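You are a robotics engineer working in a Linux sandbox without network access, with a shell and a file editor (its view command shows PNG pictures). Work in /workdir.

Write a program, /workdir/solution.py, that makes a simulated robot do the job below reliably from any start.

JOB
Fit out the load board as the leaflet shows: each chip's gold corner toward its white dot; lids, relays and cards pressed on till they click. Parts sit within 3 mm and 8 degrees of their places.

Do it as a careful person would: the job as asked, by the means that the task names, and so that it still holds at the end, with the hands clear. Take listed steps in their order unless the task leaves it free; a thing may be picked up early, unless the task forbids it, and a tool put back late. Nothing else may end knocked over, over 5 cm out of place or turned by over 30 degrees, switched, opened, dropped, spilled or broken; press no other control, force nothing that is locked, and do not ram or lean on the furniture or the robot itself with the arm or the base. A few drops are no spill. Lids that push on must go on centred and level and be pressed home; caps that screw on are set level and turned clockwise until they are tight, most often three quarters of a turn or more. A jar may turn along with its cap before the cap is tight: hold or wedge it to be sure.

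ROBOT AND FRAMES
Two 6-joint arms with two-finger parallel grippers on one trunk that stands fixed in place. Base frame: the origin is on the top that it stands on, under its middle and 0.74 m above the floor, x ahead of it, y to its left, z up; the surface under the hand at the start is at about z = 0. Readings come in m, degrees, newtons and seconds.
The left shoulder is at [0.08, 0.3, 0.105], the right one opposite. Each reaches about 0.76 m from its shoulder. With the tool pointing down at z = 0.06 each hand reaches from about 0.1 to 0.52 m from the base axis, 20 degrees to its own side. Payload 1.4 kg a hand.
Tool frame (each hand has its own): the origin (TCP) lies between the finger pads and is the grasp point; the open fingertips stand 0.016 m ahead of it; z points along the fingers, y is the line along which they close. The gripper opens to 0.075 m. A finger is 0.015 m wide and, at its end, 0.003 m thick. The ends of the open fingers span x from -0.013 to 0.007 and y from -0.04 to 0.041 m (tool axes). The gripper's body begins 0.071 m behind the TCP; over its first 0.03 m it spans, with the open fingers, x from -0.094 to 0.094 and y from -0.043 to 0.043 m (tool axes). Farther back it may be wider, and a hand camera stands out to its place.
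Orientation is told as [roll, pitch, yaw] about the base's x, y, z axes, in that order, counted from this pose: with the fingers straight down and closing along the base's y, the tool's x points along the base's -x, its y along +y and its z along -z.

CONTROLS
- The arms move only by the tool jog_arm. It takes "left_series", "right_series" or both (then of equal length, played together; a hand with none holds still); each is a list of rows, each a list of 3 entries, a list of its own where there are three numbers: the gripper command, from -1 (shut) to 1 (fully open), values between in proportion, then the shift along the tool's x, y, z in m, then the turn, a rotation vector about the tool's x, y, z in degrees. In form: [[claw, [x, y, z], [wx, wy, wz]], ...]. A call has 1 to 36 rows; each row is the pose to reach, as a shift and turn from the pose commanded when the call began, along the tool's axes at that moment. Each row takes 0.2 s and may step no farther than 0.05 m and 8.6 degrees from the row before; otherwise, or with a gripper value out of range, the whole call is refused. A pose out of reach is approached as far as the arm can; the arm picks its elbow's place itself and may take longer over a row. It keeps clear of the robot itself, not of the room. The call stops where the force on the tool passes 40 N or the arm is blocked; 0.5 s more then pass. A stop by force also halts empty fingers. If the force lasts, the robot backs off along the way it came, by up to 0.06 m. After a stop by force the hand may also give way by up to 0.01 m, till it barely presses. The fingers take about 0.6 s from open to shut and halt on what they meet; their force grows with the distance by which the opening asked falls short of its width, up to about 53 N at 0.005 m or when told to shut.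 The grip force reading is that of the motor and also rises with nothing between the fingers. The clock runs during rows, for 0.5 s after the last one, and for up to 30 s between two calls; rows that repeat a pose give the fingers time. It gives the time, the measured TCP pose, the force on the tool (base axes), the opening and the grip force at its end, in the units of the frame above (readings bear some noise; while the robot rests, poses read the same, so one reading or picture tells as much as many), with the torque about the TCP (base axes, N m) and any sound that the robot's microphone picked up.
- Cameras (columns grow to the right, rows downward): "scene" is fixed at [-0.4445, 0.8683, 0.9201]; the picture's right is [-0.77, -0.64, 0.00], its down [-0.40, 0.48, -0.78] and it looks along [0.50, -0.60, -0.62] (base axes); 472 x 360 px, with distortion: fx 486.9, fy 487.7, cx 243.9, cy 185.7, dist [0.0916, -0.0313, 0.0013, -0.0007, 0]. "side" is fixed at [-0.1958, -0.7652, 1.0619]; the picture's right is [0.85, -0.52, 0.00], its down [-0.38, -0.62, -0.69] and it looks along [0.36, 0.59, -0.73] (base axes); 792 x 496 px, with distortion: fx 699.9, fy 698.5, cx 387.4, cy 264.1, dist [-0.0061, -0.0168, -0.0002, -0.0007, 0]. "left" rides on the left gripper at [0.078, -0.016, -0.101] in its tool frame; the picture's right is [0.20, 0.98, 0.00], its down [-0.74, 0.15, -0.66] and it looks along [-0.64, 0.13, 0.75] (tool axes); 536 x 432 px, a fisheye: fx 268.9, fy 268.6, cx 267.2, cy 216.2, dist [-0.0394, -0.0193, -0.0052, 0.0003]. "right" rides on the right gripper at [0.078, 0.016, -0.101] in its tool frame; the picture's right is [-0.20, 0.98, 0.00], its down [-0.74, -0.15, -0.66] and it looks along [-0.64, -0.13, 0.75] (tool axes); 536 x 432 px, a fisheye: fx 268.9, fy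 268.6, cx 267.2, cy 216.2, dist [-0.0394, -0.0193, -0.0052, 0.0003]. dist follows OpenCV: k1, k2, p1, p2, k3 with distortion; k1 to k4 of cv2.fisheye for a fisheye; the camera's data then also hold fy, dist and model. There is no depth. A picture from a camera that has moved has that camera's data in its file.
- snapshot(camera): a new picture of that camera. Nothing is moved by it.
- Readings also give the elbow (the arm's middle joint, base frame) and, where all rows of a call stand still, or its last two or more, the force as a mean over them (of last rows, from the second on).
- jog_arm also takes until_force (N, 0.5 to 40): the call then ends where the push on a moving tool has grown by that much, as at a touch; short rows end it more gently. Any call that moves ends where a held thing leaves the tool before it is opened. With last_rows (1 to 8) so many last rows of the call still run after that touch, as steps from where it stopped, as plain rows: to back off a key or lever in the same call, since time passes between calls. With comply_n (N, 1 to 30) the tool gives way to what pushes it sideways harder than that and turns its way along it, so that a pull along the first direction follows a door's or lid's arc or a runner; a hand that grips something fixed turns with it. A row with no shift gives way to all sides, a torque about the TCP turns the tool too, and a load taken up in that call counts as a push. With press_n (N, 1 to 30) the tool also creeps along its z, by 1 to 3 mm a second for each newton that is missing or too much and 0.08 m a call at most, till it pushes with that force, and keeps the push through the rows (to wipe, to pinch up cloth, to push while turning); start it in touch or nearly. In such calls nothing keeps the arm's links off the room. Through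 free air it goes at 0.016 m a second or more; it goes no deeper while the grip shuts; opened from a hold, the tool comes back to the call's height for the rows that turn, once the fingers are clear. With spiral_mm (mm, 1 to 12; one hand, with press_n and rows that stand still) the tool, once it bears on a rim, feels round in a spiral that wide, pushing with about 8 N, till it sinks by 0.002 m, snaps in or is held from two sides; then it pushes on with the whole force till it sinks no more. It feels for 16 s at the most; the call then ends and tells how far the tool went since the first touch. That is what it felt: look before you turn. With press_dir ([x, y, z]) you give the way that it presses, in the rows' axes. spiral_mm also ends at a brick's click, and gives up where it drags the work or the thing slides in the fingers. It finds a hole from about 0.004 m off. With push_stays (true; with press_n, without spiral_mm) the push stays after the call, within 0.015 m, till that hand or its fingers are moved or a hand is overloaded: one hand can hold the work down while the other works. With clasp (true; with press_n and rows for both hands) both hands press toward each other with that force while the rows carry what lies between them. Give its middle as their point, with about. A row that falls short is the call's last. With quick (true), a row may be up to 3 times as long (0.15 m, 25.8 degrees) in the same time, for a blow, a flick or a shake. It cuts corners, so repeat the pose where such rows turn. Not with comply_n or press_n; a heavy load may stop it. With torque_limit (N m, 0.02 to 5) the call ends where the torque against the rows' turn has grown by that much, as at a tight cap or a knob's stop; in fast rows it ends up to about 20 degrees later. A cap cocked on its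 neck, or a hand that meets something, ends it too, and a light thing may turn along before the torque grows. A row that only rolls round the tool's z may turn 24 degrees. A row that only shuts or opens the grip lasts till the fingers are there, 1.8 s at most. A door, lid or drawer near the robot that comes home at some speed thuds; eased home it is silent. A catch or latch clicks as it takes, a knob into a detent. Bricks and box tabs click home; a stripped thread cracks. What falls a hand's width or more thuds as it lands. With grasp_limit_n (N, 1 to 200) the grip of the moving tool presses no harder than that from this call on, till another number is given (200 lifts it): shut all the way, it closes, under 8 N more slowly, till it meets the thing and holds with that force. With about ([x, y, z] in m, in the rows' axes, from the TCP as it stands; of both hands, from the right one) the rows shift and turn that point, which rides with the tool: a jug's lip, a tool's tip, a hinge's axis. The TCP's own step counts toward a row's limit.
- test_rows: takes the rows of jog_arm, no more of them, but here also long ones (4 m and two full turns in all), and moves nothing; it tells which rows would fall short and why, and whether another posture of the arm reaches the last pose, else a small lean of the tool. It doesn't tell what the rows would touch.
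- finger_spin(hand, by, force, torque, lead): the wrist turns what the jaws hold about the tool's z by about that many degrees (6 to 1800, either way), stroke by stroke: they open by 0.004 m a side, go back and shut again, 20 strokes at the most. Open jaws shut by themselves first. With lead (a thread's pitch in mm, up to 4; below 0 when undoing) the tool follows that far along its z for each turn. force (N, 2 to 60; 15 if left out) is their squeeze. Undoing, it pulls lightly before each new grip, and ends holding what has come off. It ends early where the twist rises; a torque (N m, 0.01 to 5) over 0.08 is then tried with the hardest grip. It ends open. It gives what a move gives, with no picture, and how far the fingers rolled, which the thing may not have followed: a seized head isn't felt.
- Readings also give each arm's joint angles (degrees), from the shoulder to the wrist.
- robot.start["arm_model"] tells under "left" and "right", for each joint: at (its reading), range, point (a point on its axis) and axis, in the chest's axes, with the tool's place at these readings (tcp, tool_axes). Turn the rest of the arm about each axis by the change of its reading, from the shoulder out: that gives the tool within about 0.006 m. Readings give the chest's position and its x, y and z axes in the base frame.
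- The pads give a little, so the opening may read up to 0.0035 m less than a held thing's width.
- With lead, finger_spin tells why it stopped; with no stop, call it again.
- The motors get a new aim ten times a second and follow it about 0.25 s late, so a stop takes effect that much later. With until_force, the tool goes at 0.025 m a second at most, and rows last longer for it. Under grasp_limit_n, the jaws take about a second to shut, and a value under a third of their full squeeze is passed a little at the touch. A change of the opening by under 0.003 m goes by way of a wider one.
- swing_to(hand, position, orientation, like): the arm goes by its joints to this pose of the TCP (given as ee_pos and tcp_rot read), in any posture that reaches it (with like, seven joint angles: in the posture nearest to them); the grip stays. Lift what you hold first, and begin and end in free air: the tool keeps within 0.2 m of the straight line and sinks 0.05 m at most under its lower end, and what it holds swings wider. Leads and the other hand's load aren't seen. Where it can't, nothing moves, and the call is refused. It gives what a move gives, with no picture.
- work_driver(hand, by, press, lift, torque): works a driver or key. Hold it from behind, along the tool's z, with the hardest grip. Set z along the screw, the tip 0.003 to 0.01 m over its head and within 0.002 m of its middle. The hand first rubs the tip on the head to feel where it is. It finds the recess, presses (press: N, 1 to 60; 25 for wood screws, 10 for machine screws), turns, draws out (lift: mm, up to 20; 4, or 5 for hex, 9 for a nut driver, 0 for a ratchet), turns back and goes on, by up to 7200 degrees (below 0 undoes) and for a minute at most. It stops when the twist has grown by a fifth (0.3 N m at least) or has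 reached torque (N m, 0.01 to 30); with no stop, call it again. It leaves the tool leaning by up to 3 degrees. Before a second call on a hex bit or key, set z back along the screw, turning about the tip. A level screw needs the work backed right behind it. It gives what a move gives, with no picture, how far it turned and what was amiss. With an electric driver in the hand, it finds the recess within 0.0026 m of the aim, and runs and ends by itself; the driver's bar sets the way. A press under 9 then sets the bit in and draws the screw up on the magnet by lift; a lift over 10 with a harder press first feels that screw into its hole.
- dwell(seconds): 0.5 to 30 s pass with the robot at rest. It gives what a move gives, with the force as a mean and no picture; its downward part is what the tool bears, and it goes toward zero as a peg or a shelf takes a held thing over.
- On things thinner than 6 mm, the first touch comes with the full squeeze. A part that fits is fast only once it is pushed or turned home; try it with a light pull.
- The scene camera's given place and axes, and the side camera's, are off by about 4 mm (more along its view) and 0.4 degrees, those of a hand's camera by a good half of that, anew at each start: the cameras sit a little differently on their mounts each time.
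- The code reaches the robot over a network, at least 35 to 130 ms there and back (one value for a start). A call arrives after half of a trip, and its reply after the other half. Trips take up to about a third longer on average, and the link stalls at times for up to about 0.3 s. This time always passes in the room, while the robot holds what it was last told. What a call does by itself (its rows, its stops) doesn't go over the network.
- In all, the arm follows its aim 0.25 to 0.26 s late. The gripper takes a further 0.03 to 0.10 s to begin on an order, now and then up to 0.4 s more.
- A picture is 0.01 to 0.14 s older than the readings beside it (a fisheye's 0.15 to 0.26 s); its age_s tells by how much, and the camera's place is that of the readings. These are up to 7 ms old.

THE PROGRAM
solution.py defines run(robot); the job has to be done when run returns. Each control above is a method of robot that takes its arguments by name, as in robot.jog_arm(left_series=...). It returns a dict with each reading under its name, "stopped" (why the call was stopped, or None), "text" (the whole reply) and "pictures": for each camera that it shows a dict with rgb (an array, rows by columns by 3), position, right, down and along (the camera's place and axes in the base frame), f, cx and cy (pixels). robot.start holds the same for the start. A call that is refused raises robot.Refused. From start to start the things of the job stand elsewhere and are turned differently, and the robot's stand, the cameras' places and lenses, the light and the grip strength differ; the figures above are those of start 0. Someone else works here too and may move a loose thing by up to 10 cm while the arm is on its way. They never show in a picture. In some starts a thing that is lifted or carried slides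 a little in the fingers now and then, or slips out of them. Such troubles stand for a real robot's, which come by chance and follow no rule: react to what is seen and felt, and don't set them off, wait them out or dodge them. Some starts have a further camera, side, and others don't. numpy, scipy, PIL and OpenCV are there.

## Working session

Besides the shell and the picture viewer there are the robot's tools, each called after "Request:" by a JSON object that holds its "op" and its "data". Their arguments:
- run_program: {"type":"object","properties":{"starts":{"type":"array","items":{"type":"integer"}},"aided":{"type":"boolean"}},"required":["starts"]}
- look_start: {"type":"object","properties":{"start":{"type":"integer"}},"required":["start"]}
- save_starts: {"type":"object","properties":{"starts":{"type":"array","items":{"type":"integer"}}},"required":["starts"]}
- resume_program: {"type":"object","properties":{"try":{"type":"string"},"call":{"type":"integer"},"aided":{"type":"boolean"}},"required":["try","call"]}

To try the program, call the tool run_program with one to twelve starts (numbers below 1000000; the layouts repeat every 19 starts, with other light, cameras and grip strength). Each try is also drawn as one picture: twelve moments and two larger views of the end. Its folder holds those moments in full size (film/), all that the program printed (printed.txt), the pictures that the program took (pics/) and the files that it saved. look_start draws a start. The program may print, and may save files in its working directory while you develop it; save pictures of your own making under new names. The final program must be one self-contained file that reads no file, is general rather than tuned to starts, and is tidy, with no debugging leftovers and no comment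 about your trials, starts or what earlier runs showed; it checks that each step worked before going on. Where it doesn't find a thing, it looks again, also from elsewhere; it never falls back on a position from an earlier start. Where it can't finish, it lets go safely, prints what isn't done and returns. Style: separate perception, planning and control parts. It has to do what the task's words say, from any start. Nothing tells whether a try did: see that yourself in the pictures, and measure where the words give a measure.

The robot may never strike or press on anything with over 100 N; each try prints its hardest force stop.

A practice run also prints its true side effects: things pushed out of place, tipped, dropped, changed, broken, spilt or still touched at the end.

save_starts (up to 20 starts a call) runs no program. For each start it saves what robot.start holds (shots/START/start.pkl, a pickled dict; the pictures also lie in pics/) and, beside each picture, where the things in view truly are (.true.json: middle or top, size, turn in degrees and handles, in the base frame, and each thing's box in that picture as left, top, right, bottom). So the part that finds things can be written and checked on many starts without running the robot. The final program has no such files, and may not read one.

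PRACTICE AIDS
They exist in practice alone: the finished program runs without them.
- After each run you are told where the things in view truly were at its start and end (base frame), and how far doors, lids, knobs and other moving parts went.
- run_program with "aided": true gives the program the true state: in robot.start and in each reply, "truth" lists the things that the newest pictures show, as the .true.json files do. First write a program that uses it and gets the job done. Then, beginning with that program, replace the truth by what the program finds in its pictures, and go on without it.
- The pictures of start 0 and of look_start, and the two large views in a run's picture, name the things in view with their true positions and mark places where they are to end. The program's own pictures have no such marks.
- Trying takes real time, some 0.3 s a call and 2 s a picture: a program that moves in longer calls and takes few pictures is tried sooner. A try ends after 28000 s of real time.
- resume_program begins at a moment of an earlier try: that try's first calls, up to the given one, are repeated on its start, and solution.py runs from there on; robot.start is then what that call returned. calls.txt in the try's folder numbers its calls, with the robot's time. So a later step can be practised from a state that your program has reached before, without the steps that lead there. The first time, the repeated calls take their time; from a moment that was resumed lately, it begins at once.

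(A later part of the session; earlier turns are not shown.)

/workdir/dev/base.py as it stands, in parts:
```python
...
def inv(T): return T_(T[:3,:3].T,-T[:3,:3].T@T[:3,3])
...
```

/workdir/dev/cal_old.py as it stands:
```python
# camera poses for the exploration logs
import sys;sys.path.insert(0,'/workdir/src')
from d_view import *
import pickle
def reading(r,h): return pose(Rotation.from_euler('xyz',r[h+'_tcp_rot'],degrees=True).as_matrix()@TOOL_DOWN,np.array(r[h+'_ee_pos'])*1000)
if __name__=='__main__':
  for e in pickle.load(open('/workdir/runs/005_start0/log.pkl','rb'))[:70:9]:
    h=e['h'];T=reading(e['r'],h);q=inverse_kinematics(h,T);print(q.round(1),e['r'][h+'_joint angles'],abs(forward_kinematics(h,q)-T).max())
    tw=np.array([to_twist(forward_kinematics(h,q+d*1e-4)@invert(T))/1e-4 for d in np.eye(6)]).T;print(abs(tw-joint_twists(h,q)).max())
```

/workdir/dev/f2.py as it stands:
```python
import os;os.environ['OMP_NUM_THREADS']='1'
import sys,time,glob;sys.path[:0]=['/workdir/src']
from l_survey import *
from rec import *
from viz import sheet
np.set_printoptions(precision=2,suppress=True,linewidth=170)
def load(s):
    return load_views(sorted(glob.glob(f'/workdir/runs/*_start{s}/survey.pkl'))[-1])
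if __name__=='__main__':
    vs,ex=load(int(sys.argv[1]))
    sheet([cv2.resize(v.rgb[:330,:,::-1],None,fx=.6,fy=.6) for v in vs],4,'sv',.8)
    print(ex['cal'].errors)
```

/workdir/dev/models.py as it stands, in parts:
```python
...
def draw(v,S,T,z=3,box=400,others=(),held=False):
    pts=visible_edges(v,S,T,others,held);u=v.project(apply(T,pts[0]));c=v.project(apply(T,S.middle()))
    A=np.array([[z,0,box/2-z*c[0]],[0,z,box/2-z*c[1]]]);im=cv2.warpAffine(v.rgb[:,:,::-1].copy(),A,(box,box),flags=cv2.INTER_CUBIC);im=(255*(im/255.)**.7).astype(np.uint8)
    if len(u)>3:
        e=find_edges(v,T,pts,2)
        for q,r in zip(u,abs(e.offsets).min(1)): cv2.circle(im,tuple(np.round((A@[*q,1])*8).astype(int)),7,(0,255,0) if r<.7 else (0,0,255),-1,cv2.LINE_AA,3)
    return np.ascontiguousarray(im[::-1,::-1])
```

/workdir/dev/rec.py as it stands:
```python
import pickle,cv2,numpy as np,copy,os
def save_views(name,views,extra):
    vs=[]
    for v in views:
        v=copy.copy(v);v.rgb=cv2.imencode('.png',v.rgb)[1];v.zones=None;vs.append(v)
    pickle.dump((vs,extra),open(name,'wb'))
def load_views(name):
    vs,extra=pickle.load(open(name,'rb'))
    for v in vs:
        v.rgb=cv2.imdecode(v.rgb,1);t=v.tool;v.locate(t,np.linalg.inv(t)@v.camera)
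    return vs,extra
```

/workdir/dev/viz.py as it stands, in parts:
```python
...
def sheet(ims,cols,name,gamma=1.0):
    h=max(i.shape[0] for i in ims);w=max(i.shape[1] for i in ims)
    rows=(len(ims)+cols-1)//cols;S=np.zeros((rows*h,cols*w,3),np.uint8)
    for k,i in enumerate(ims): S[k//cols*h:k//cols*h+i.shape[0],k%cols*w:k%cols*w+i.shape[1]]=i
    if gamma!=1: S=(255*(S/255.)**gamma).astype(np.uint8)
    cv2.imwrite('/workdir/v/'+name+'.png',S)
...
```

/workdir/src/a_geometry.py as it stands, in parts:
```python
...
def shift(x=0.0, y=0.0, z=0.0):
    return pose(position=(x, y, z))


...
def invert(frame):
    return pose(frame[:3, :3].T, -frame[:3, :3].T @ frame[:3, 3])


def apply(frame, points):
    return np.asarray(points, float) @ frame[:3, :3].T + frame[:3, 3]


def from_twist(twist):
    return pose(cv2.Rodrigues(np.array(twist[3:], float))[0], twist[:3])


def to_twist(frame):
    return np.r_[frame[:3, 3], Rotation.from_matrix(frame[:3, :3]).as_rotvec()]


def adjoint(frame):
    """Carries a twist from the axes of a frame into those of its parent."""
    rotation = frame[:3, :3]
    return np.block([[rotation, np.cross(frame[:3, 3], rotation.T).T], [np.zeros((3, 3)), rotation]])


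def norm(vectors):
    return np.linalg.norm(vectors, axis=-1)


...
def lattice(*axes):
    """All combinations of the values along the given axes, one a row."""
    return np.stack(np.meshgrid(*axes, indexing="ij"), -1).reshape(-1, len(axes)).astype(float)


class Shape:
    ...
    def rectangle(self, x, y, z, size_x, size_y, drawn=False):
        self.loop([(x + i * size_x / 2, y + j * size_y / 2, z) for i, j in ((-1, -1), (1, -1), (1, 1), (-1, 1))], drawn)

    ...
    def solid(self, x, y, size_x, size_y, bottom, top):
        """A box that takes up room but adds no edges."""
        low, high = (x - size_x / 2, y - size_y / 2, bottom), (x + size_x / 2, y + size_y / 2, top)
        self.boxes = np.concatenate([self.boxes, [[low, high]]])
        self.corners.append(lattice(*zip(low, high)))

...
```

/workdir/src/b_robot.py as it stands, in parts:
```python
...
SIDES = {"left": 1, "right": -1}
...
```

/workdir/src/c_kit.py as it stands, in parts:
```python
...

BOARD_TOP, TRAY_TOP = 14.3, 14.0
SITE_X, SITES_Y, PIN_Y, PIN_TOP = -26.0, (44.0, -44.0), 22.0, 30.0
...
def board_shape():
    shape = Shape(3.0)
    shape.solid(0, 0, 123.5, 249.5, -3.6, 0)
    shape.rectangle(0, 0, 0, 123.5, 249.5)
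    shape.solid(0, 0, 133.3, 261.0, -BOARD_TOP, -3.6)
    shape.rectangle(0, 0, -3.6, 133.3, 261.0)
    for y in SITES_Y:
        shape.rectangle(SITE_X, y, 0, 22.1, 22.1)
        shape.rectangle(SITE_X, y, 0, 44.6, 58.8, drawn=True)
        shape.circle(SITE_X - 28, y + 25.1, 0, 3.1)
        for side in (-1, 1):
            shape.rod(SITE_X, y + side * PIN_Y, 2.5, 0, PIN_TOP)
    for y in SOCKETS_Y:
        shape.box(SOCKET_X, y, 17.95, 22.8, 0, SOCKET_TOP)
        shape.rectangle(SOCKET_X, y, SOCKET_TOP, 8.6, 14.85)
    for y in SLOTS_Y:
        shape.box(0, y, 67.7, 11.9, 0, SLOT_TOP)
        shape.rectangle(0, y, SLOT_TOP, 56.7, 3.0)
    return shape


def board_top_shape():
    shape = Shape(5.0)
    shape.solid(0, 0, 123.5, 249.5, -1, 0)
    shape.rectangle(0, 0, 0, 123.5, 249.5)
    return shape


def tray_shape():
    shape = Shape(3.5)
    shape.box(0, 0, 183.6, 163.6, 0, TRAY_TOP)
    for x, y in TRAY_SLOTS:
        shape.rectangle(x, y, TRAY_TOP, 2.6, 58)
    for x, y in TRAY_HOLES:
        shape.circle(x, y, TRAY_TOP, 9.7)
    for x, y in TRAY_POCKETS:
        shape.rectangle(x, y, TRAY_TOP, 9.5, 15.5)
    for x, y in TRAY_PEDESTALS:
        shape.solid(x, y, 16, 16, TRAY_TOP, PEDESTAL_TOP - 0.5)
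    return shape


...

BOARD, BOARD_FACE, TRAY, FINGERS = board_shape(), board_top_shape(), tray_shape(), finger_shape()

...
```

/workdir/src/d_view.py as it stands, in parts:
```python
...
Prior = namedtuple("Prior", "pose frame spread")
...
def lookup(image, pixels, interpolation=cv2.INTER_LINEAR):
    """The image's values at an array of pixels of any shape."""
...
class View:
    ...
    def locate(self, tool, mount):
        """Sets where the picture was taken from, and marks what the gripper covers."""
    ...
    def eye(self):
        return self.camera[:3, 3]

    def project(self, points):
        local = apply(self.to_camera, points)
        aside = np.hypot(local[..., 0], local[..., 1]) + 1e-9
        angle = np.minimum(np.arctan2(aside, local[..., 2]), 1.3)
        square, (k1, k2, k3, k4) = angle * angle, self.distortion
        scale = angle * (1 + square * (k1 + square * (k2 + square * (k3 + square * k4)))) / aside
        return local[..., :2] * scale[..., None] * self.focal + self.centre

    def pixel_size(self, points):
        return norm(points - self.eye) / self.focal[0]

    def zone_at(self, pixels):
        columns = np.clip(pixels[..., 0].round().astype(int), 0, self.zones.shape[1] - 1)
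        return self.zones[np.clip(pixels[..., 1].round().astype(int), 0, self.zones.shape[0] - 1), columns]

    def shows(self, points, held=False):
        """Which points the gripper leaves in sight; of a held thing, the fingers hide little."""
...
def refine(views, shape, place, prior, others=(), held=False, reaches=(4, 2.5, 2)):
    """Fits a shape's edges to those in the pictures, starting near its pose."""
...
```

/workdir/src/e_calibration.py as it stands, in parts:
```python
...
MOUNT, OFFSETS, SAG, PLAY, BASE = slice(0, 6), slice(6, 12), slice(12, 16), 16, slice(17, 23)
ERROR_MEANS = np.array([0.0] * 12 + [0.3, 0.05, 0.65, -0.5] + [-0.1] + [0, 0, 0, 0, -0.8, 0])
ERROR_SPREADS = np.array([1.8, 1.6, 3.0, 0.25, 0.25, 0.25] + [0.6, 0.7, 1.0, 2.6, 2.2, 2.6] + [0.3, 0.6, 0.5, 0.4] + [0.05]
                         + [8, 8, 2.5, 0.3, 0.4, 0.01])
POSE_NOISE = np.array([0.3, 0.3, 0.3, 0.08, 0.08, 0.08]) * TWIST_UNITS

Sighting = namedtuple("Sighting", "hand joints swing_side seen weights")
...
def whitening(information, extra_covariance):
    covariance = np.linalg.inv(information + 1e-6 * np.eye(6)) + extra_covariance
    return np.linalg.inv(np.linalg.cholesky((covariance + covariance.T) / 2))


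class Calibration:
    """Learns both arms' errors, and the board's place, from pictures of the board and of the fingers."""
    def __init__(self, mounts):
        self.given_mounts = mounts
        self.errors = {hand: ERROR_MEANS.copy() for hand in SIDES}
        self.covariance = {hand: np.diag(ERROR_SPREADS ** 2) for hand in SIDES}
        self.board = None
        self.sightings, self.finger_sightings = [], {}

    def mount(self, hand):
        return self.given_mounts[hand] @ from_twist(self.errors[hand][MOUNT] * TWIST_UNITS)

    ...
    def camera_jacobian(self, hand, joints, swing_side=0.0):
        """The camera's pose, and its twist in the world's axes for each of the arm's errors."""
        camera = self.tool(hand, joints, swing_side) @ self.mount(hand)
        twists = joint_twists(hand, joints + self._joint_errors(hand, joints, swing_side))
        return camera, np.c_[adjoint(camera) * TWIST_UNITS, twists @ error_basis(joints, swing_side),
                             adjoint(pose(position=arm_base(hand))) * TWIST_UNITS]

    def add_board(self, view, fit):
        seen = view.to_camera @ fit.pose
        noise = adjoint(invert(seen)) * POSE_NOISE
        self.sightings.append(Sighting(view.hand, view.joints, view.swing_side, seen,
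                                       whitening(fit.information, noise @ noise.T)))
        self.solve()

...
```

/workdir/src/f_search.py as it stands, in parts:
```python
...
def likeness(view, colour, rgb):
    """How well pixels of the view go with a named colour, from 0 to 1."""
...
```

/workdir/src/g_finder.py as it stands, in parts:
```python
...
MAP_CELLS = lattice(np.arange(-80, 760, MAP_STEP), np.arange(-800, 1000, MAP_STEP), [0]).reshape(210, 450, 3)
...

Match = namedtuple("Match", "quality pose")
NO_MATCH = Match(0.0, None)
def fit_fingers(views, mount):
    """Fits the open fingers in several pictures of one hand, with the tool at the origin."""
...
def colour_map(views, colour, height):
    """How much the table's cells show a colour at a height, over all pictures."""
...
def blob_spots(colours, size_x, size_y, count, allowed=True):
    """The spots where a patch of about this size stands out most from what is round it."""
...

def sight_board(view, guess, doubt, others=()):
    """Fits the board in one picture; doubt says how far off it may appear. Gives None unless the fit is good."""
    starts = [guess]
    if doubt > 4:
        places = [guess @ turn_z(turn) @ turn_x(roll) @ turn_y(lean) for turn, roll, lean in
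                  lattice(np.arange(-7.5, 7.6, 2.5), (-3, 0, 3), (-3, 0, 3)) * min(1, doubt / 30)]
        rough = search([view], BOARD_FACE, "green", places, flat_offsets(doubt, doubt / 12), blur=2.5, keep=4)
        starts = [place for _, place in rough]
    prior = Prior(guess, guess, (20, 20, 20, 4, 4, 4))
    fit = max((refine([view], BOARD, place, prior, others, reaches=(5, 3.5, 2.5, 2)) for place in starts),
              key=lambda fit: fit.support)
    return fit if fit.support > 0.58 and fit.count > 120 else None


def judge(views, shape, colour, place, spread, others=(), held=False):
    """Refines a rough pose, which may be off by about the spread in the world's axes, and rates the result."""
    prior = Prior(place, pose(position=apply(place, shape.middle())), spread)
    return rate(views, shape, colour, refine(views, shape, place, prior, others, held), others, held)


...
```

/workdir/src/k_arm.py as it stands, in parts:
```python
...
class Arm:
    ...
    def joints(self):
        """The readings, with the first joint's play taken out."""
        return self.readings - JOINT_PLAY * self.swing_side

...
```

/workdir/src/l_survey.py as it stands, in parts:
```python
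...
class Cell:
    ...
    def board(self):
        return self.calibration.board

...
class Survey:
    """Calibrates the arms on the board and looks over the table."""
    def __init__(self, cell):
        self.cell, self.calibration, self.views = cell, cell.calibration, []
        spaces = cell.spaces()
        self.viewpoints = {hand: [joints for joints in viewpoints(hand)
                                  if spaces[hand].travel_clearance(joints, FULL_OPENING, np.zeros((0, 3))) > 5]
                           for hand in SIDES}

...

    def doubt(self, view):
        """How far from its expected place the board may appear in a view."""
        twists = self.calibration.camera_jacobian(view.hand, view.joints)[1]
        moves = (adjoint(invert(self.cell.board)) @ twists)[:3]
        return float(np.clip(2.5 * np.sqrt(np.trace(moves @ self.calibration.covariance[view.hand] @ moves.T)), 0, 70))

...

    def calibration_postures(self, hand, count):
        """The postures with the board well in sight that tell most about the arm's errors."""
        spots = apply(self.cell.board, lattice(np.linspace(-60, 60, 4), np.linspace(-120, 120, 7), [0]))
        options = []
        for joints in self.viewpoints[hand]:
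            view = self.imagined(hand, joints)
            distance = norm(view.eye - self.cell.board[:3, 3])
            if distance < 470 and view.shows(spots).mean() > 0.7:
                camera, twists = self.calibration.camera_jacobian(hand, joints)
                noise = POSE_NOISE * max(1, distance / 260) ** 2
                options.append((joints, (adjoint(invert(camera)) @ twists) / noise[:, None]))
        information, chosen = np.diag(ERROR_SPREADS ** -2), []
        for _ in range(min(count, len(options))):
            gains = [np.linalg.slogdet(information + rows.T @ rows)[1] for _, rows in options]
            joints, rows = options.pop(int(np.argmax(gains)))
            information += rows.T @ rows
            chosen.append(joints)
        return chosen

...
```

```bash
cd /workdir/dev; cat > f3.py <<'E'
from f2 import *
from models import draw
s=int(sys.argv[1]);vs,ex=load(s);cal=ex['cal'];print({h:e.round(1) for h,e in cal.errors.items()})
ims=[]
for v in vs[:int(sys.argv[2])]:
    cal.locate(v);t=time.time();f=sight_board(v,cal.board,70)
    print(v.hand,v.joints.round(),None if f is None else (round(f.support,2),f.count,(to_twist(invert(cal.board)@f.pose)/TWIST_UNITS).round(1)),round(time.time()-t,2),v.table_colour)
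    ims.append(draw(v,BOARD,cal.board if f is None else f.pose,1,320))
sheet(ims,4,'sv')
E
python f3.py 6 12; cp ../v/sv.png ../v/sv1.png; python f3.py 8 12
```

```text
{'left': array([ 0.1,  0.4,  6.7,  0. ,  0.3,  0.1,  0. ,  0.3,  0.4,  2.2, -0. , -1.9,  0.4,  0.3,  1. , -0.5, -0.1, -0. ,  0. , -1. ,  0.1, -1.1,  0. ]), 'right': array([-1.1,  1. , -4.3,  0.1,  0.1, -0.1,  0. ,  0. ,  0. ,  0. ,  0. ,  0. ,  0.3,  0. ,  0.6, -0.5, -0.1,  0. ,  0. ,  0. ,  0. , -0.8,  0. ])}
left [-20. -15.  92.  79.   0.  -0.] (np.float64(0.9), 1088, array([-1.2,  0.2, -0. ,  0.2,  0.3, -0.1])) 0.94 [130.  159.5 184. ]
right [ 20. -15.  92.  78.   0.  -0.] (np.float64(0.75), 820, array([ 3.3,  5.4, 12.8,  0.7, -4.9,  3.8])) 1.08 [121. 151. 178.]
right [ 40.  22.  72.  78.  20. -75.] (np.float64(0.6), 1016, array([ 9.8, 27.6,  7.3,  4.9, -6.8,  3.7])) 1.48 [123.5 153.  179. ]
right [ 60.  23.  71.  78.   0. -75.] (np.float64(0.59), 1207, array([ 2. , 27.8, 12.8,  3.1, -4.8,  3.3])) 0.84 [118. 147. 172.]
right [ 60.  23.  71.  78. -20. -35.] None 1.1 [128. 159. 187.]
right [60. 22. 73. 77. 20. 75.] None 1.13 [129. 158. 185.]
right [80. 23. 71. 78.  0. 75.] None 0.93 [123. 151. 178.]
right [ 80. -15.  92.  78.  -1.  74.] None 0.66 [126. 154. 181.]
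left [-20. -18. 107.  80.  20.  35.] (np.float64(0.92), 934, array([-0.4,  0.2, -0.5,  0. ,  0. , -0.1])) 0.9 [146. 179. 206.]
left [-20.  22.  73.  77.  -0.  35.] (np.float64(0.85), 705, array([ 0.2, -0. ,  0.2, -0.1,  0.2,  0. ])) 0.55 [133. 163. 189.]
left [-60.  22.  71.  79.  20.  35.] (np.float64(0.84), 878, array([ 0.2,  0. ,  0. , -0.1, -0. , -0. ])) 0.73 [142. 174. 200.]
left [-40.   2.  92.  80.  -0. -75.] (np.float64(0.87), 962, array([-0.4,  0.2, -0.1,  0. ,  0. ,  0. ])) 0.95 [140. 170. 197.]
{'left': array([-0.7,  2. , -0.4,  0.2, -0. ,  0.1, -0.2, -0.3,  0.3,  1.4,  2.2, -0.7,  0.4,  0.2,  0.6, -0.7, -0.1, -4.6, -0.6, -1. , -0.2, -0.4, -0. ]), 'right': array([ 0.1, -1.3, -3.1,  0.1, -0. ,  0. , -0. ,  0.2,  0.2,  2.4,  1.5, -0.4,  0.3,  0.1,  0.7, -0.5, -0.1,  4.6,  0.6,  0.2,  0. , -0.7, -0. ])}
left [-20. -15.  92.  78.  -0.  -1.] (np.float64(0.82), 978, array([-0.8,  1. ,  1.4, -0.1, -0.2, -0. ])) 0.7 [ 92. 123. 154.]
right [ 20. -15.  92.  78.   0.  -1.] (np.float64(0.81), 1164, array([-0.3, -0.7,  2.4, -0.1, -0. , -0.1])) 0.81 [ 93. 122. 157.]
right [ 40.  22.  72.  78. -20.  35.] (np.float64(0.81), 1012, array([ 0.7,  0.6,  1.6, -0.1, -0.4, -0.1])) 0.7 [ 84. 112. 143.]
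right [20. 22. 72. 78. 20. 75.] (np.float64(0.82), 919, array([-0.4,  0.3,  0.2, -0.1, -0.1, -0.2])) 0.89 [ 88.5 118.  150. ]
right [ 40. -18. 107.  80.  20.  74.] (np.float64(0.87), 913, array([-0.3, -0. ,  1.9, -0.1, -0.2, -0.1])) 0.66 [ 95.  128.  162.5]
right [ 60.  22.  72.  78. -20. -35.] (np.float64(0.82), 1139, array([ 0. ,  1.5,  1.8,  0.5, -0.1, -0.1])) 0.57 [ 99. 132. 168.]
right [ 40. -18. 107.  80. -20. -75.] (np.float64(0.8), 1025, array([ 1.1, -0.6,  2.2,  0.4, -0.2, -0.3])) 0.77 [ 97. 126. 160.]
right [ 20.  22.  72.  78.  -0. -74.] (np.float64(0.78), 931, array([ 0. ,  0. ,  0. , -0. , -0.1,  0. ])) 0.72 [ 91. 117. 147.]
left [-40.  22.  71.  79. -20.  75.] (np.float64(0.9), 1194, array([ 0.2, -0.2,  0. ,  0.2,  0.2,  0. ])) 0.72 [ 90. 118. 147.]
left [-60.  22.  72.  78.  20.  75.] (np.float64(0.92), 860, array([ 0. , -0.1,  0.1, -0.2, -0.1, -0.1])) 0.63 [ 98. 130. 162.]
left [-60.  22.  72.  78.  20.  35.] (np.float64(0.85), 1200, array([-0.1,  0.2, -0. ,  0.1,  0.1, -0.1])) 0.61 [ 91. 120. 151.]
left [-60.  22.  72.  78. -20. -75.] (np.float64(0.91), 1118, array([-0. , -0.3,  0.4, -0.1, -0. ,  0. ])) 0.64 [ 94. 121. 152.]
```

View /workdir/v/sv1.png

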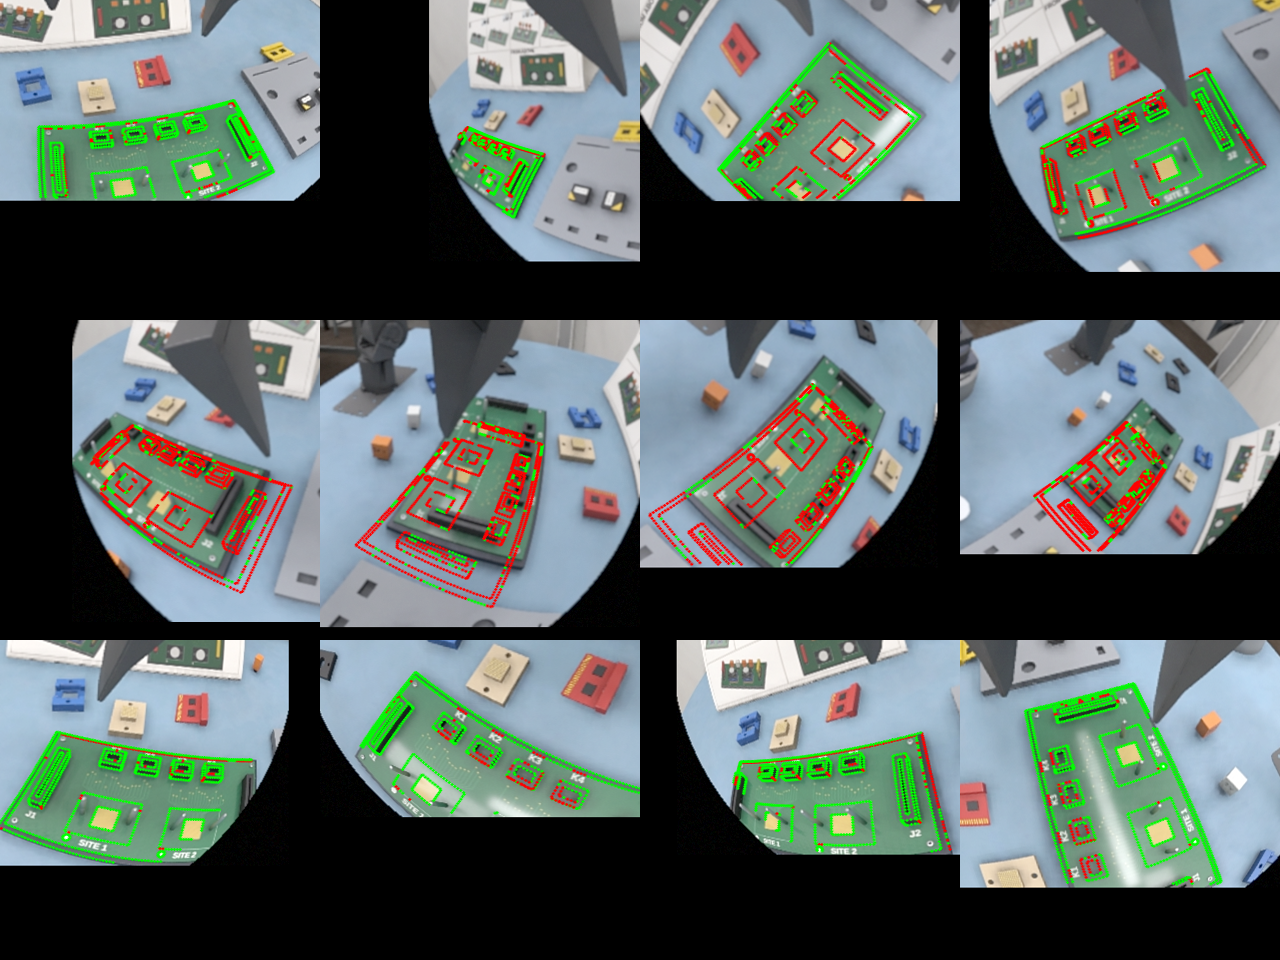

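```bash
cd /workdir; python - <<'E'
import re
p='src/g_finder.py';s=open(p).read()
a=s.index('def sight_board');b=s.index('def judge')
s=s[:a]+'''def board_outline(grow):
    corners = np.array([(-1, -1), (1, -1), (1, 1), (-1, 1), (-1, -1)]) * (BOARD_SIZE / 2 + grow)
    return np.vstack([np.linspace((*start, 0), (*end, 0), 14, endpoint=False) for start, end in zip(corners, corners[1:])])


def spot_board(view, guess, covariance):
    """Draws twists of the board from a covariance, and narrows them down to one that lays it on the picture's green."""
    green, generator = likeness(view, "green", view.rgb), np.random.default_rng(0)
    stiffness, mean = np.linalg.inv(covariance), np.zeros(6)
    covariance = 2 * covariance
    for margin in (18, 15, 12, 9, 7, 5, 4, 3, 3):
        twists = generator.multivariate_normal(mean, covariance, 700)
        points = np.stack([board_outline(-margin), board_outline(margin)])
        turned = np.einsum("nij,skj->snki", Rotation.from_rotvec(twists[:, 3:]).as_matrix(), points)
        pixels = view.project(apply(guess, turned + twists[:, None, :3]))
        blurred = cv2.GaussianBlur(green, (0, 0), 0.5 * margin / view.pixel_size(guess[:3, 3]))
        within, without = lookup(blurred, pixels)
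        scores = np.where((view.zone_at(pixels) == 0).all(0), within - without, 0.3).mean(1)
        best = twists[np.argsort(0.002 * np.sum(twists @ stiffness * twists, 1) - scores)[:35]]
        mean, covariance = best.mean(0), 1.5 * np.cov(best.T) + 0.05 * covariance
    return guess @ from_twist(mean)


def sight_board(view, guess, covariance, others=()):
    """Fits the board in one picture, in which it appears off by a twist of that covariance; None unless it fits well."""
    prior = Prior(guess, guess, 3 + 3 * np.sqrt(np.diag(covariance)) / TWIST_UNITS)
    fit = refine([view], BOARD, guess, prior, others, reaches=(5, 3.5, 2.5, 2))
    if fit.support < 0.78:
        other = refine([view], BOARD, spot_board(view, guess, covariance), prior, others, reaches=(6, 4, 3, 2.5, 2))
        fit = max(fit, other, key=lambda fit: fit.support)
    return fit if fit.support > 0.68 and fit.count > 120 else None


'''+s[b:]
open(p,'w').write(s)
p='src/c_kit.py';s=open(p).read()
a=s.index('def board_top_shape');b=s.index('def tray_shape');s=s[:a]+s[b:]
s=s.replace('BOARD, BOARD_FACE, TRAY, FINGERS = board_shape(), board_top_shape(), tray_shape()','BOARD, TRAY, FINGERS = board_shape(), tray_shape()')
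s=s.replace('BOARD_TOP, TRAY_TOP = 14.3, 14.0','BOARD_SIZE = np.array([123.5, 249.5])\nBOARD_TOP, TRAY_TOP = 14.3, 14.0')
s=s.replace('shape.solid(0, 0, 123.5, 249.5, -3.6, 0)','shape.solid(0, 0, *BOARD_SIZE, -3.6, 0)').replace('shape.rectangle(0, 0, 0, 123.5, 249.5)','shape.rectangle(0, 0, 0, *BOARD_SIZE)')
open(p,'w').write(s)
p='src/e_calibration.py';s=open(p).read()
s=s.replace('''        self.covariance = {hand: np.diag(ERROR_SPREADS ** 2) for hand in SIDES}
''','''        self.columns = {hand: slice(index * len(ERROR_MEANS), (index + 1) * len(ERROR_MEANS))
                        for index, hand in enumerate(SIDES)}
        self.spreads = np.r_[ERROR_SPREADS, ERROR_SPREADS, BOARD_SPREADS]
        self.covariance = np.diag(self.spreads ** 2)
''')
s=s.replace('POSE_NOISE =','BOARD_SPREADS = np.array([20, 20, 0.08])\nPOSE_NOISE =')
a=s.index('    def add_board');
s=s[:a]+'''    def _board_jacobian(self, hand, joints, swing_side):
        """The camera's pose, and its twist against the board for each of the unknowns."""
        camera, twists = self.camera_jacobian(hand, joints, swing_side)
        jacobian = np.zeros((6, len(self.spreads)))
        jacobian[:, self.columns[hand]] = adjoint(invert(self.board)) @ twists
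        jacobian[:, -3:] = -np.eye(6)[:, [0, 1, 5]]
        return camera, jacobian

    def doubt(self, view):
        """The covariance of the twist by which the board may appear off in a view."""
        jacobian = self._board_jacobian(view.hand, view.joints, view.swing_side)[1]
        noise = adjoint(invert(self.board) @ view.camera) * POSE_NOISE * 3
        return jacobian @ self.covariance @ jacobian.T + noise @ noise.T

    def knows(self, hand):
        return sum(sighting.hand == hand for sighting in self.sightings) >= 3

    def add_board(self, view, fit):
        seen = view.to_camera @ fit.pose
        noise = adjoint(invert(seen)) * POSE_NOISE
        self.sightings.append(Sighting(view.hand, view.joints, view.swing_side, seen,
                                       whitening(fit.information, noise @ noise.T)))
        self.solve()

    def add_fingers(self, hand, fit):
        """Takes a fit of the fingers, made with the present mount and with the tool at the origin."""
        noise = np.diag((np.array([0.15] * 3 + [0.1] * 3) * TWIST_UNITS) ** 2)
        self.finger_sightings[hand] = invert(self.mount(hand)) @ fit.pose, whitening(fit.information, noise)
        self.solve()

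    def _residuals(self):
        for sighting in self.sightings:
            camera, jacobian = self._board_jacobian(sighting.hand, sighting.joints, sighting.swing_side)
            yield sighting.weights @ to_twist(invert(self.board) @ camera @ sighting.seen), sighting.weights @ jacobian
        for hand, (seen, weights) in self.finger_sightings.items():
            jacobian = np.zeros((6, len(self.spreads)))
            jacobian[:, self.columns[hand]][:, MOUNT] = adjoint(self.mount(hand)) * TWIST_UNITS
            yield weights @ to_twist(self.mount(hand) @ seen), weights @ jacobian

    def solve(self):
        stiffness = self.spreads ** -2
        for attempt in range(6):
            normal = np.diag(stiffness)
            gradient = stiffness * np.concatenate([self.errors[hand] - ERROR_MEANS for hand in SIDES] + [np.zeros(3)])
            for residual, jacobian in self._residuals():
                weight = 1 / (1 + residual @ residual / 40) if attempt or len(self.sightings) > 16 else 1.0
                normal += weight * jacobian.T @ jacobian
                gradient += weight * jacobian.T @ residual
            self.covariance = np.linalg.inv(normal)
            step = -self.covariance @ gradient
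            for hand, own in self.columns.items():
                self.errors[hand] = self.errors[hand] + step[own]
            if self.board is not None:
                self.board = self.board @ from_twist([step[-3], step[-2], 0, 0, 0, step[-1]])
            if step @ normal @ step < 2:
                break
'''
open(p,'w').write(s)
p='src/l_survey.py';s=open(p).read()
a=s.index('    def doubt');b=s.index('    def calibration_postures')
s=s[:a]+'''    def board_share(self, view):
        """How much of the board a view shows from near enough."""
        spots = apply(self.cell.board, lattice(np.linspace(-60, 60, 4), np.linspace(-120, 120, 7), [0]))
        return view.shows(spots).mean() * (norm(view.eye - self.cell.board[:3, 3]) < 470)

    def sight(self, view):
        """Adds a view of the board to the calibration."""
        if view not in self.sighted and self.board_share(self.calibration.locate(view)) > 0.45:
            fit = sight_board(view, self.cell.board, self.calibration.doubt(view))
            if fit is not None:
                self.calibration.add_board(view, fit)
                self.sighted.append(view)

'''+s[b:]
s=s.replace('''        spots = apply(self.cell.board, lattice(np.linspace(-60, 60, 4), np.linspace(-120, 120, 7), [0]))
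        options = []''','''        options = []''')
s=s.replace('''            distance = norm(view.eye - self.cell.board[:3, 3])
            if distance < 470 and view.shows(spots).mean() > 0.7:
''','''            if self.board_share(view) > 0.7:
''').replace('max(1, distance / 260)','max(1, norm(view.eye - self.cell.board[:3, 3]) / 260)')
s=s.replace("self.cell, self.calibration, self.views = cell, cell.calibration, []","self.cell, self.calibration, self.views, self.sighted = cell, cell.calibration, [], []")
open(p,'w').write(s)
E
cd dev; cat > f3.py <<'E'
from f2 import *
from base import start
import types
def replay(s,verbose=False):
    vs,ex=load(s);old=ex['cal'];cal=Calibration(old.given_mounts)
    sv=Survey.__new__(Survey);sv.calibration=cal;sv.views=vs;sv.sighted=[];sv.cell=types.SimpleNamespace()
    type_=type('C',(),dict(board=property(lambda self:cal.board)));sv.cell=type_()
    for v in vs: cal.locate(v)
    spots=blob_spots(colour_map(vs[:2],"green",BOARD_TOP),124,250,1,MAP_CELLS[...,0]<400);cal.board=shift(*spots[0][:2],BOARD_TOP)
    out='';t=time.time()
    for v in vs:
        sh=sv.board_share(cal.locate(v));sv.sight(v);out+=(v.hand[0].upper() if v in sv.sighted else '.' if sh<=.45 else v.hand[0])
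    for v in vs: sv.sight(v)
    for h in SIDES:
        own=[v for v in vs if v.hand==h];f=fit_fingers(own[:8],cal.mount(h));cal.add_fingers(h,f);out+=' %.2f'%f.support
    res=np.array([to_twist(invert(cal.board)@cal.locate(v).camera@g.seen)/TWIST_UNITS for v,g in zip(sv.sighted,cal.sightings)])
    for v in vs: cal.locate(v)
    print(s,out,len(sv.sighted),spots[0][:2],cal.board[:2,3],np.sqrt((res**2).mean(0)),round(time.time()-t),[cal.errors[h][9:12].round(1) for h in SIDES],flush=True)
    save_views(f'/workdir/dev/sv/{s}.pkl',vs,dict(cal=cal))
os.makedirs('sv',exist_ok=True)
if __name__=='__main__':
    from multiprocessing import Pool
    Pool(2).map(replay,[int(a) for a in sys.argv[1:]],1)
E
python f3.py 0 1 2 3 4 5 6 7 8 9 10
```

```text
1 LRRRRRRRLLLLLL........R 0.76 0.74 15 [292. -28.] [291.9  -24.32] [0.29 0.29 0.49 0.12 0.24 0.08] 4 [array([-1.5,  1.7, -1.7]), array([-0.2, -0.9,  0.6])]
0 LRrRRRRRLLLLLL........ 0.77 0.72 14 [304.  76.] [282.92  73.99] [0.35 0.37 0.32 0.16 0.18 0.08] 4 [array([ 1.7, -1.2, -5.3]), array([ 0.4, -1.9, -0.6])]
2 .RRRRRRRLLLLLL.......R. 0.77 0.75 14 [ 300. -116.] [ 290.36 -128.12] [0.28 0.58 0.57 0.17 0.15 0.06] 3 [array([-3.3, -1. ,  2.3]), array([ 2. , -0.8, -0.7])]
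3 L.RRrRRRLLLLLLL........ 0.77 0.75 13 [296. 168.] [281.7  178.23] [0.3  0.2  0.26 0.21 0.21 0.08] 4 [array([-0.9,  0.8, -2.7]), array([ 4.4,  1.1, -0.4])]
5 L.RRRRRRlLLLLL........ 0.79 0.74 13 [288. 264.] [295.81 278.33] [0.35 0.55 0.43 0.21 0.31 0.12] 4 [array([-2.1,  2.4, -0.2]), array([-0.5,  0.3, -3. ])]
4 L..r.RR.LLlLLL...LL.. 0.76 0.73 11 [304. 352.] [280.75 378.39] [0.79 0.56 0.31 0.16 0.22 0.06] 6 [array([ 1.6,  1.4, -3.3]), array([ 1. ,  0.4, -2.4])]
7 LRRRRRRRLLLLLL....... 0.78 0.77 14 [308.  68.] [277.2   76.23] [0.24 0.28 0.44 0.2  0.19 0.1 ] 3 [array([ 1.5,  1.1, -2.7]), array([ 3.4, -1.2,  0.3])]
6 L.RRRrrrlLLLLL........ 0.79 0.73 10 [304. 168.] [277.53 177.63] [0.22 0.26 0.14 0.11 0.1  0.08] 6 [array([ 2.3, -0. , -1.9]), array([ 3.7, -0.5, -3.5])]
8 .RRRRRRRlLLLLL....... 0.76 0.76 13 [ 312. -128.] [ 281.26 -120.94] [0.1  0.23 0.39 0.12 0.11 0.07] 3 [array([ 1.4,  2.2, -0.7]), array([ 2.3,  2. , -0.2])]
10 L.rRRRrRLLLLLL........ 0.73 0.75 13 [296. 172.] [294.69 172.4 ] [0.44 0.17 0.17 0.12 0.22 0.08] 3 [array([-0.2, -1. , -4.3]), array([-1.9, -3. , -0.4])]
9 L.RrRrRRLLLLLL........ 0.78 0.75 13 [292. 176.] [292.48 173.92] [0.37 0.26 0.28 0.13 0.32 0.07] 3 [array([-1. ,  1.3,  2.2]), array([-0.8, -1.5,  0.9])]
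```

```bash
cd /workdir/dev; cat > f4.py <<'E'
from f2 import *
from models import draw
ims=[]
for s,idx in((6,(2,3,4,5,6,7,8)),(8,(8,)),(5,(8,)),(4,(3,10)),(9,(3,5)),(10,(2,6)),(0,(2,))):
    vs,ex=load_views(f'sv/{s}.pkl');cal=ex['cal']
    for i in idx:
        v=vs[i];g=cal.board;f=refine([v],BOARD,g,Prior(g,g,(9,9,9,4,4,4)),reaches=(5,3.5,2.5,2))
        print(s,i,v.hand,round(f.support,2),f.count,(to_twist(invert(g)@f.pose)/TWIST_UNITS).round(1))
        ims.append(draw(v,BOARD,f.pose,1,320)[:300])
sheet(ims,4,'sv')
E
python f4.py
```

```text
6 2 right 0.83 1007 [ 0.3  0.2  0.  -0.1  0.1 -0.1]
6 3 right 0.78 1176 [ 0.   0.3  0.   0.2 -0.   0.1]
6 4 right 0.74 1059 [-0.2 -0.3  0.  -0.1 -0.   0. ]
6 5 right 0.84 1085 [ 0.8  1.8  0.1  0.1 -0.4 -0.1]
6 6 right 0.85 1186 [ 0.6  2.1  0.2  0.1 -0.7 -0.2]
6 7 right 0.61 1217 [ 2.7 -2.9  4.9  1.   0.1 -0.2]
6 8 left 0.92 934 [-0.1 -0.  -0.3 -0.1 -0.  -0.1]
8 8 left 0.9 1194 [ 0.2 -0.2  0.   0.2  0.2  0. ]
5 8 left 0.9 885 [0.7 0.9 0.1 0.5 0.9 0.1]
4 3 right 0.66 1188 [-3.6 -2.   4.5 -0.6 -0.3 -0.4]
4 10 left 0.86 1083 [-0.   0.9 -0.2 -0.1 -0.1 -0. ]
9 3 right 0.84 1208 [ 0.9 -0.5  0.1  0.1 -0.1  0. ]
9 5 right 0.9 1200 [-0.1  0.1  0.3 -0.  -0.1  0. ]
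10 2 right 0.86 1060 [-0.4 -0.1 -0.2 -0.1 -0.1 -0.1]
10 6 right 0.91 1178 [-0.   0.1 -0.  -0.   0.   0.1]
0 2 right 0.86 981 [-0.1  0.1 -0.1 -0.1  0.   0. ]
```

View /workdir/v/sv.png

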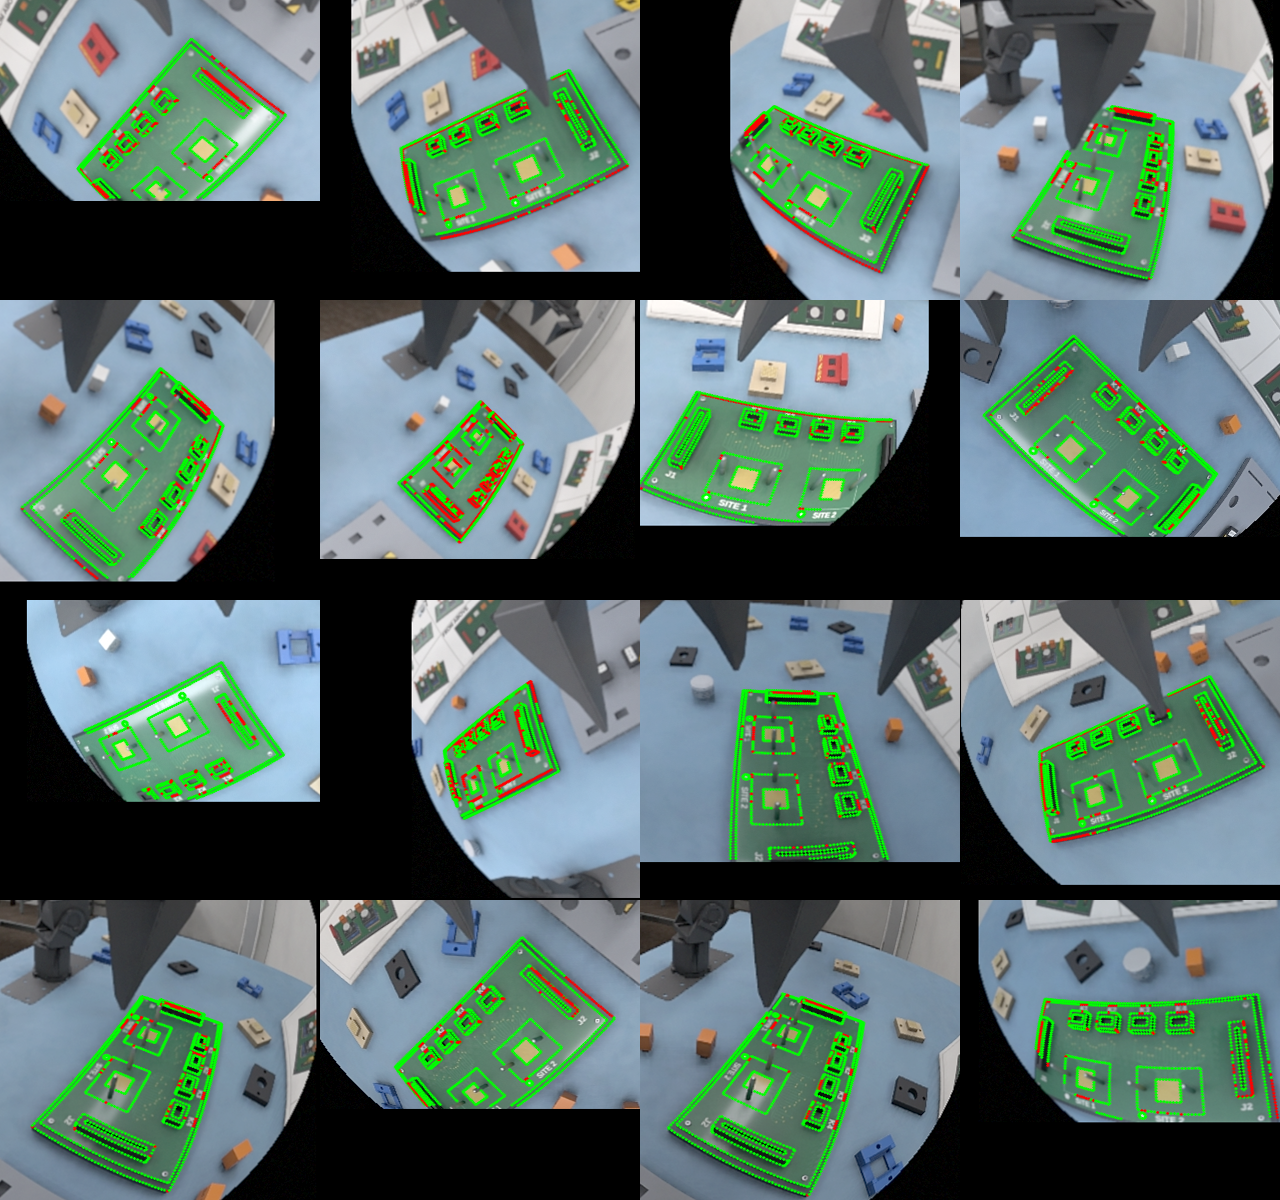

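```bash
cd /workdir; python - <<'E'
p='src/g_finder.py';s=open(p).read()
a=s.index('    fit = refine([view], BOARD, guess, prior');b=s.index('def judge')
s=s[:a]+'''
    def fitted(place):
        return refine([view], BOARD, place, prior, others, reaches=(5, 3.5, 2.5, 2))

    def best(*fits):
        return max(fits, key=lambda fit: fit.support)

    fit = fitted(guess)
    if fit.support < 0.84:
        fit = best(fit, fitted(spot_board(view, guess, covariance)))
    for hop in BOARD_HOPS * 2:
        if fit.support < 0.84:
            fit = best(fit, fitted(fit.pose @ hop))
    return fit if fit.support > 0.72 and fit.count > 120 else None


'''+s[b:]
s=s.replace('Match = namedtuple','''BOARD_HOPS = [from_twist(sign * step * TWIST_UNITS) for step in np.diag([4, 4, 7, 2.5, 4, 1.8]) for sign in (-1, 1)]

Match = namedtuple''')
open(p,'w').write(s)
E
cd dev; python f3.py 0 1 2 3 4 5 6 7 8 9 10
```

```text
0 LRRRRRRRLLLLLL........ 0.77 0.72 14 [304.  76.] [282.92  73.99] [0.35 0.36 0.32 0.16 0.18 0.08] 5 [array([ 1.7, -1.2, -5.3]), array([ 0.4, -1.9, -0.6])]
1 LRRRRRRRLLLLLL........R 0.76 0.74 15 [292. -28.] [291.89 -24.32] [0.29 0.29 0.49 0.13 0.23 0.08] 9 [array([-1.5,  1.7, -1.7]), array([-0.2, -0.9,  0.6])]
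2 .RRRRRRRLLLLLL.......R. 0.77 0.75 14 [ 300. -116.] [ 290.36 -128.12] [0.28 0.58 0.57 0.17 0.15 0.06] 6 [array([-3.3, -1. ,  2.3]), array([ 2. , -0.8, -0.7])]
3 L.RRrRRRLLLLLLL........ 0.77 0.75 13 [296. 168.] [281.7  178.23] [0.3  0.2  0.26 0.21 0.21 0.08] 9 [array([-0.9,  0.8, -2.7]), array([ 4.4,  1.1, -0.4])]
4 L..r.RR.LLLLLL...LL.. 0.76 0.73 11 [304. 352.] [280.75 378.39] [0.76 0.55 0.3  0.16 0.22 0.06] 14 [array([ 1.6,  1.4, -3.3]), array([ 1. ,  0.4, -2.4])]
5 L.RRRRRRLLLLLL........ 0.79 0.74 13 [288. 264.] [295.81 278.33] [0.35 0.55 0.43 0.21 0.31 0.12] 11 [array([-2.1,  2.4, -0.2]), array([-0.5,  0.3, -3. ])]
6 L.RRRRRRLLLLLL........ 0.79 0.73 13 [304. 168.] [276.37 177.41] [0.49 0.23 0.26 0.11 0.18 0.11] 9 [array([ 2.3, -0. , -1.9]), array([ 3.9, -0.3, -4. ])]
7 LRRRRRRRLLLLLL....... 0.78 0.77 14 [308.  68.] [277.21  76.23] [0.24 0.28 0.43 0.2  0.19 0.1 ] 9 [array([ 1.5,  1.1, -2.7]), array([ 3.4, -1.2,  0.3])]
8 .RRRRRRRLLLLLL....... 0.76 0.76 13 [ 312. -128.] [ 281.26 -120.94] [0.1  0.23 0.39 0.12 0.11 0.07] 11 [array([ 1.4,  2.2, -0.7]), array([ 2.3,  2. , -0.2])]
9 L.RRRRRRLLLLLL........ 0.78 0.75 13 [292. 176.] [292.49 173.92] [0.37 0.26 0.28 0.13 0.32 0.07] 8 [array([-1. ,  1.3,  2.2]), array([-0.8, -1.5,  0.9])]
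10 L.RRRRRRLLLLLL........ 0.73 0.75 13 [296. 172.] [294.69 172.39] [0.45 0.18 0.19 0.13 0.22 0.09] 9 [array([-0.2, -1. , -4.3]), array([-1.9, -3. , -0.4])]
```

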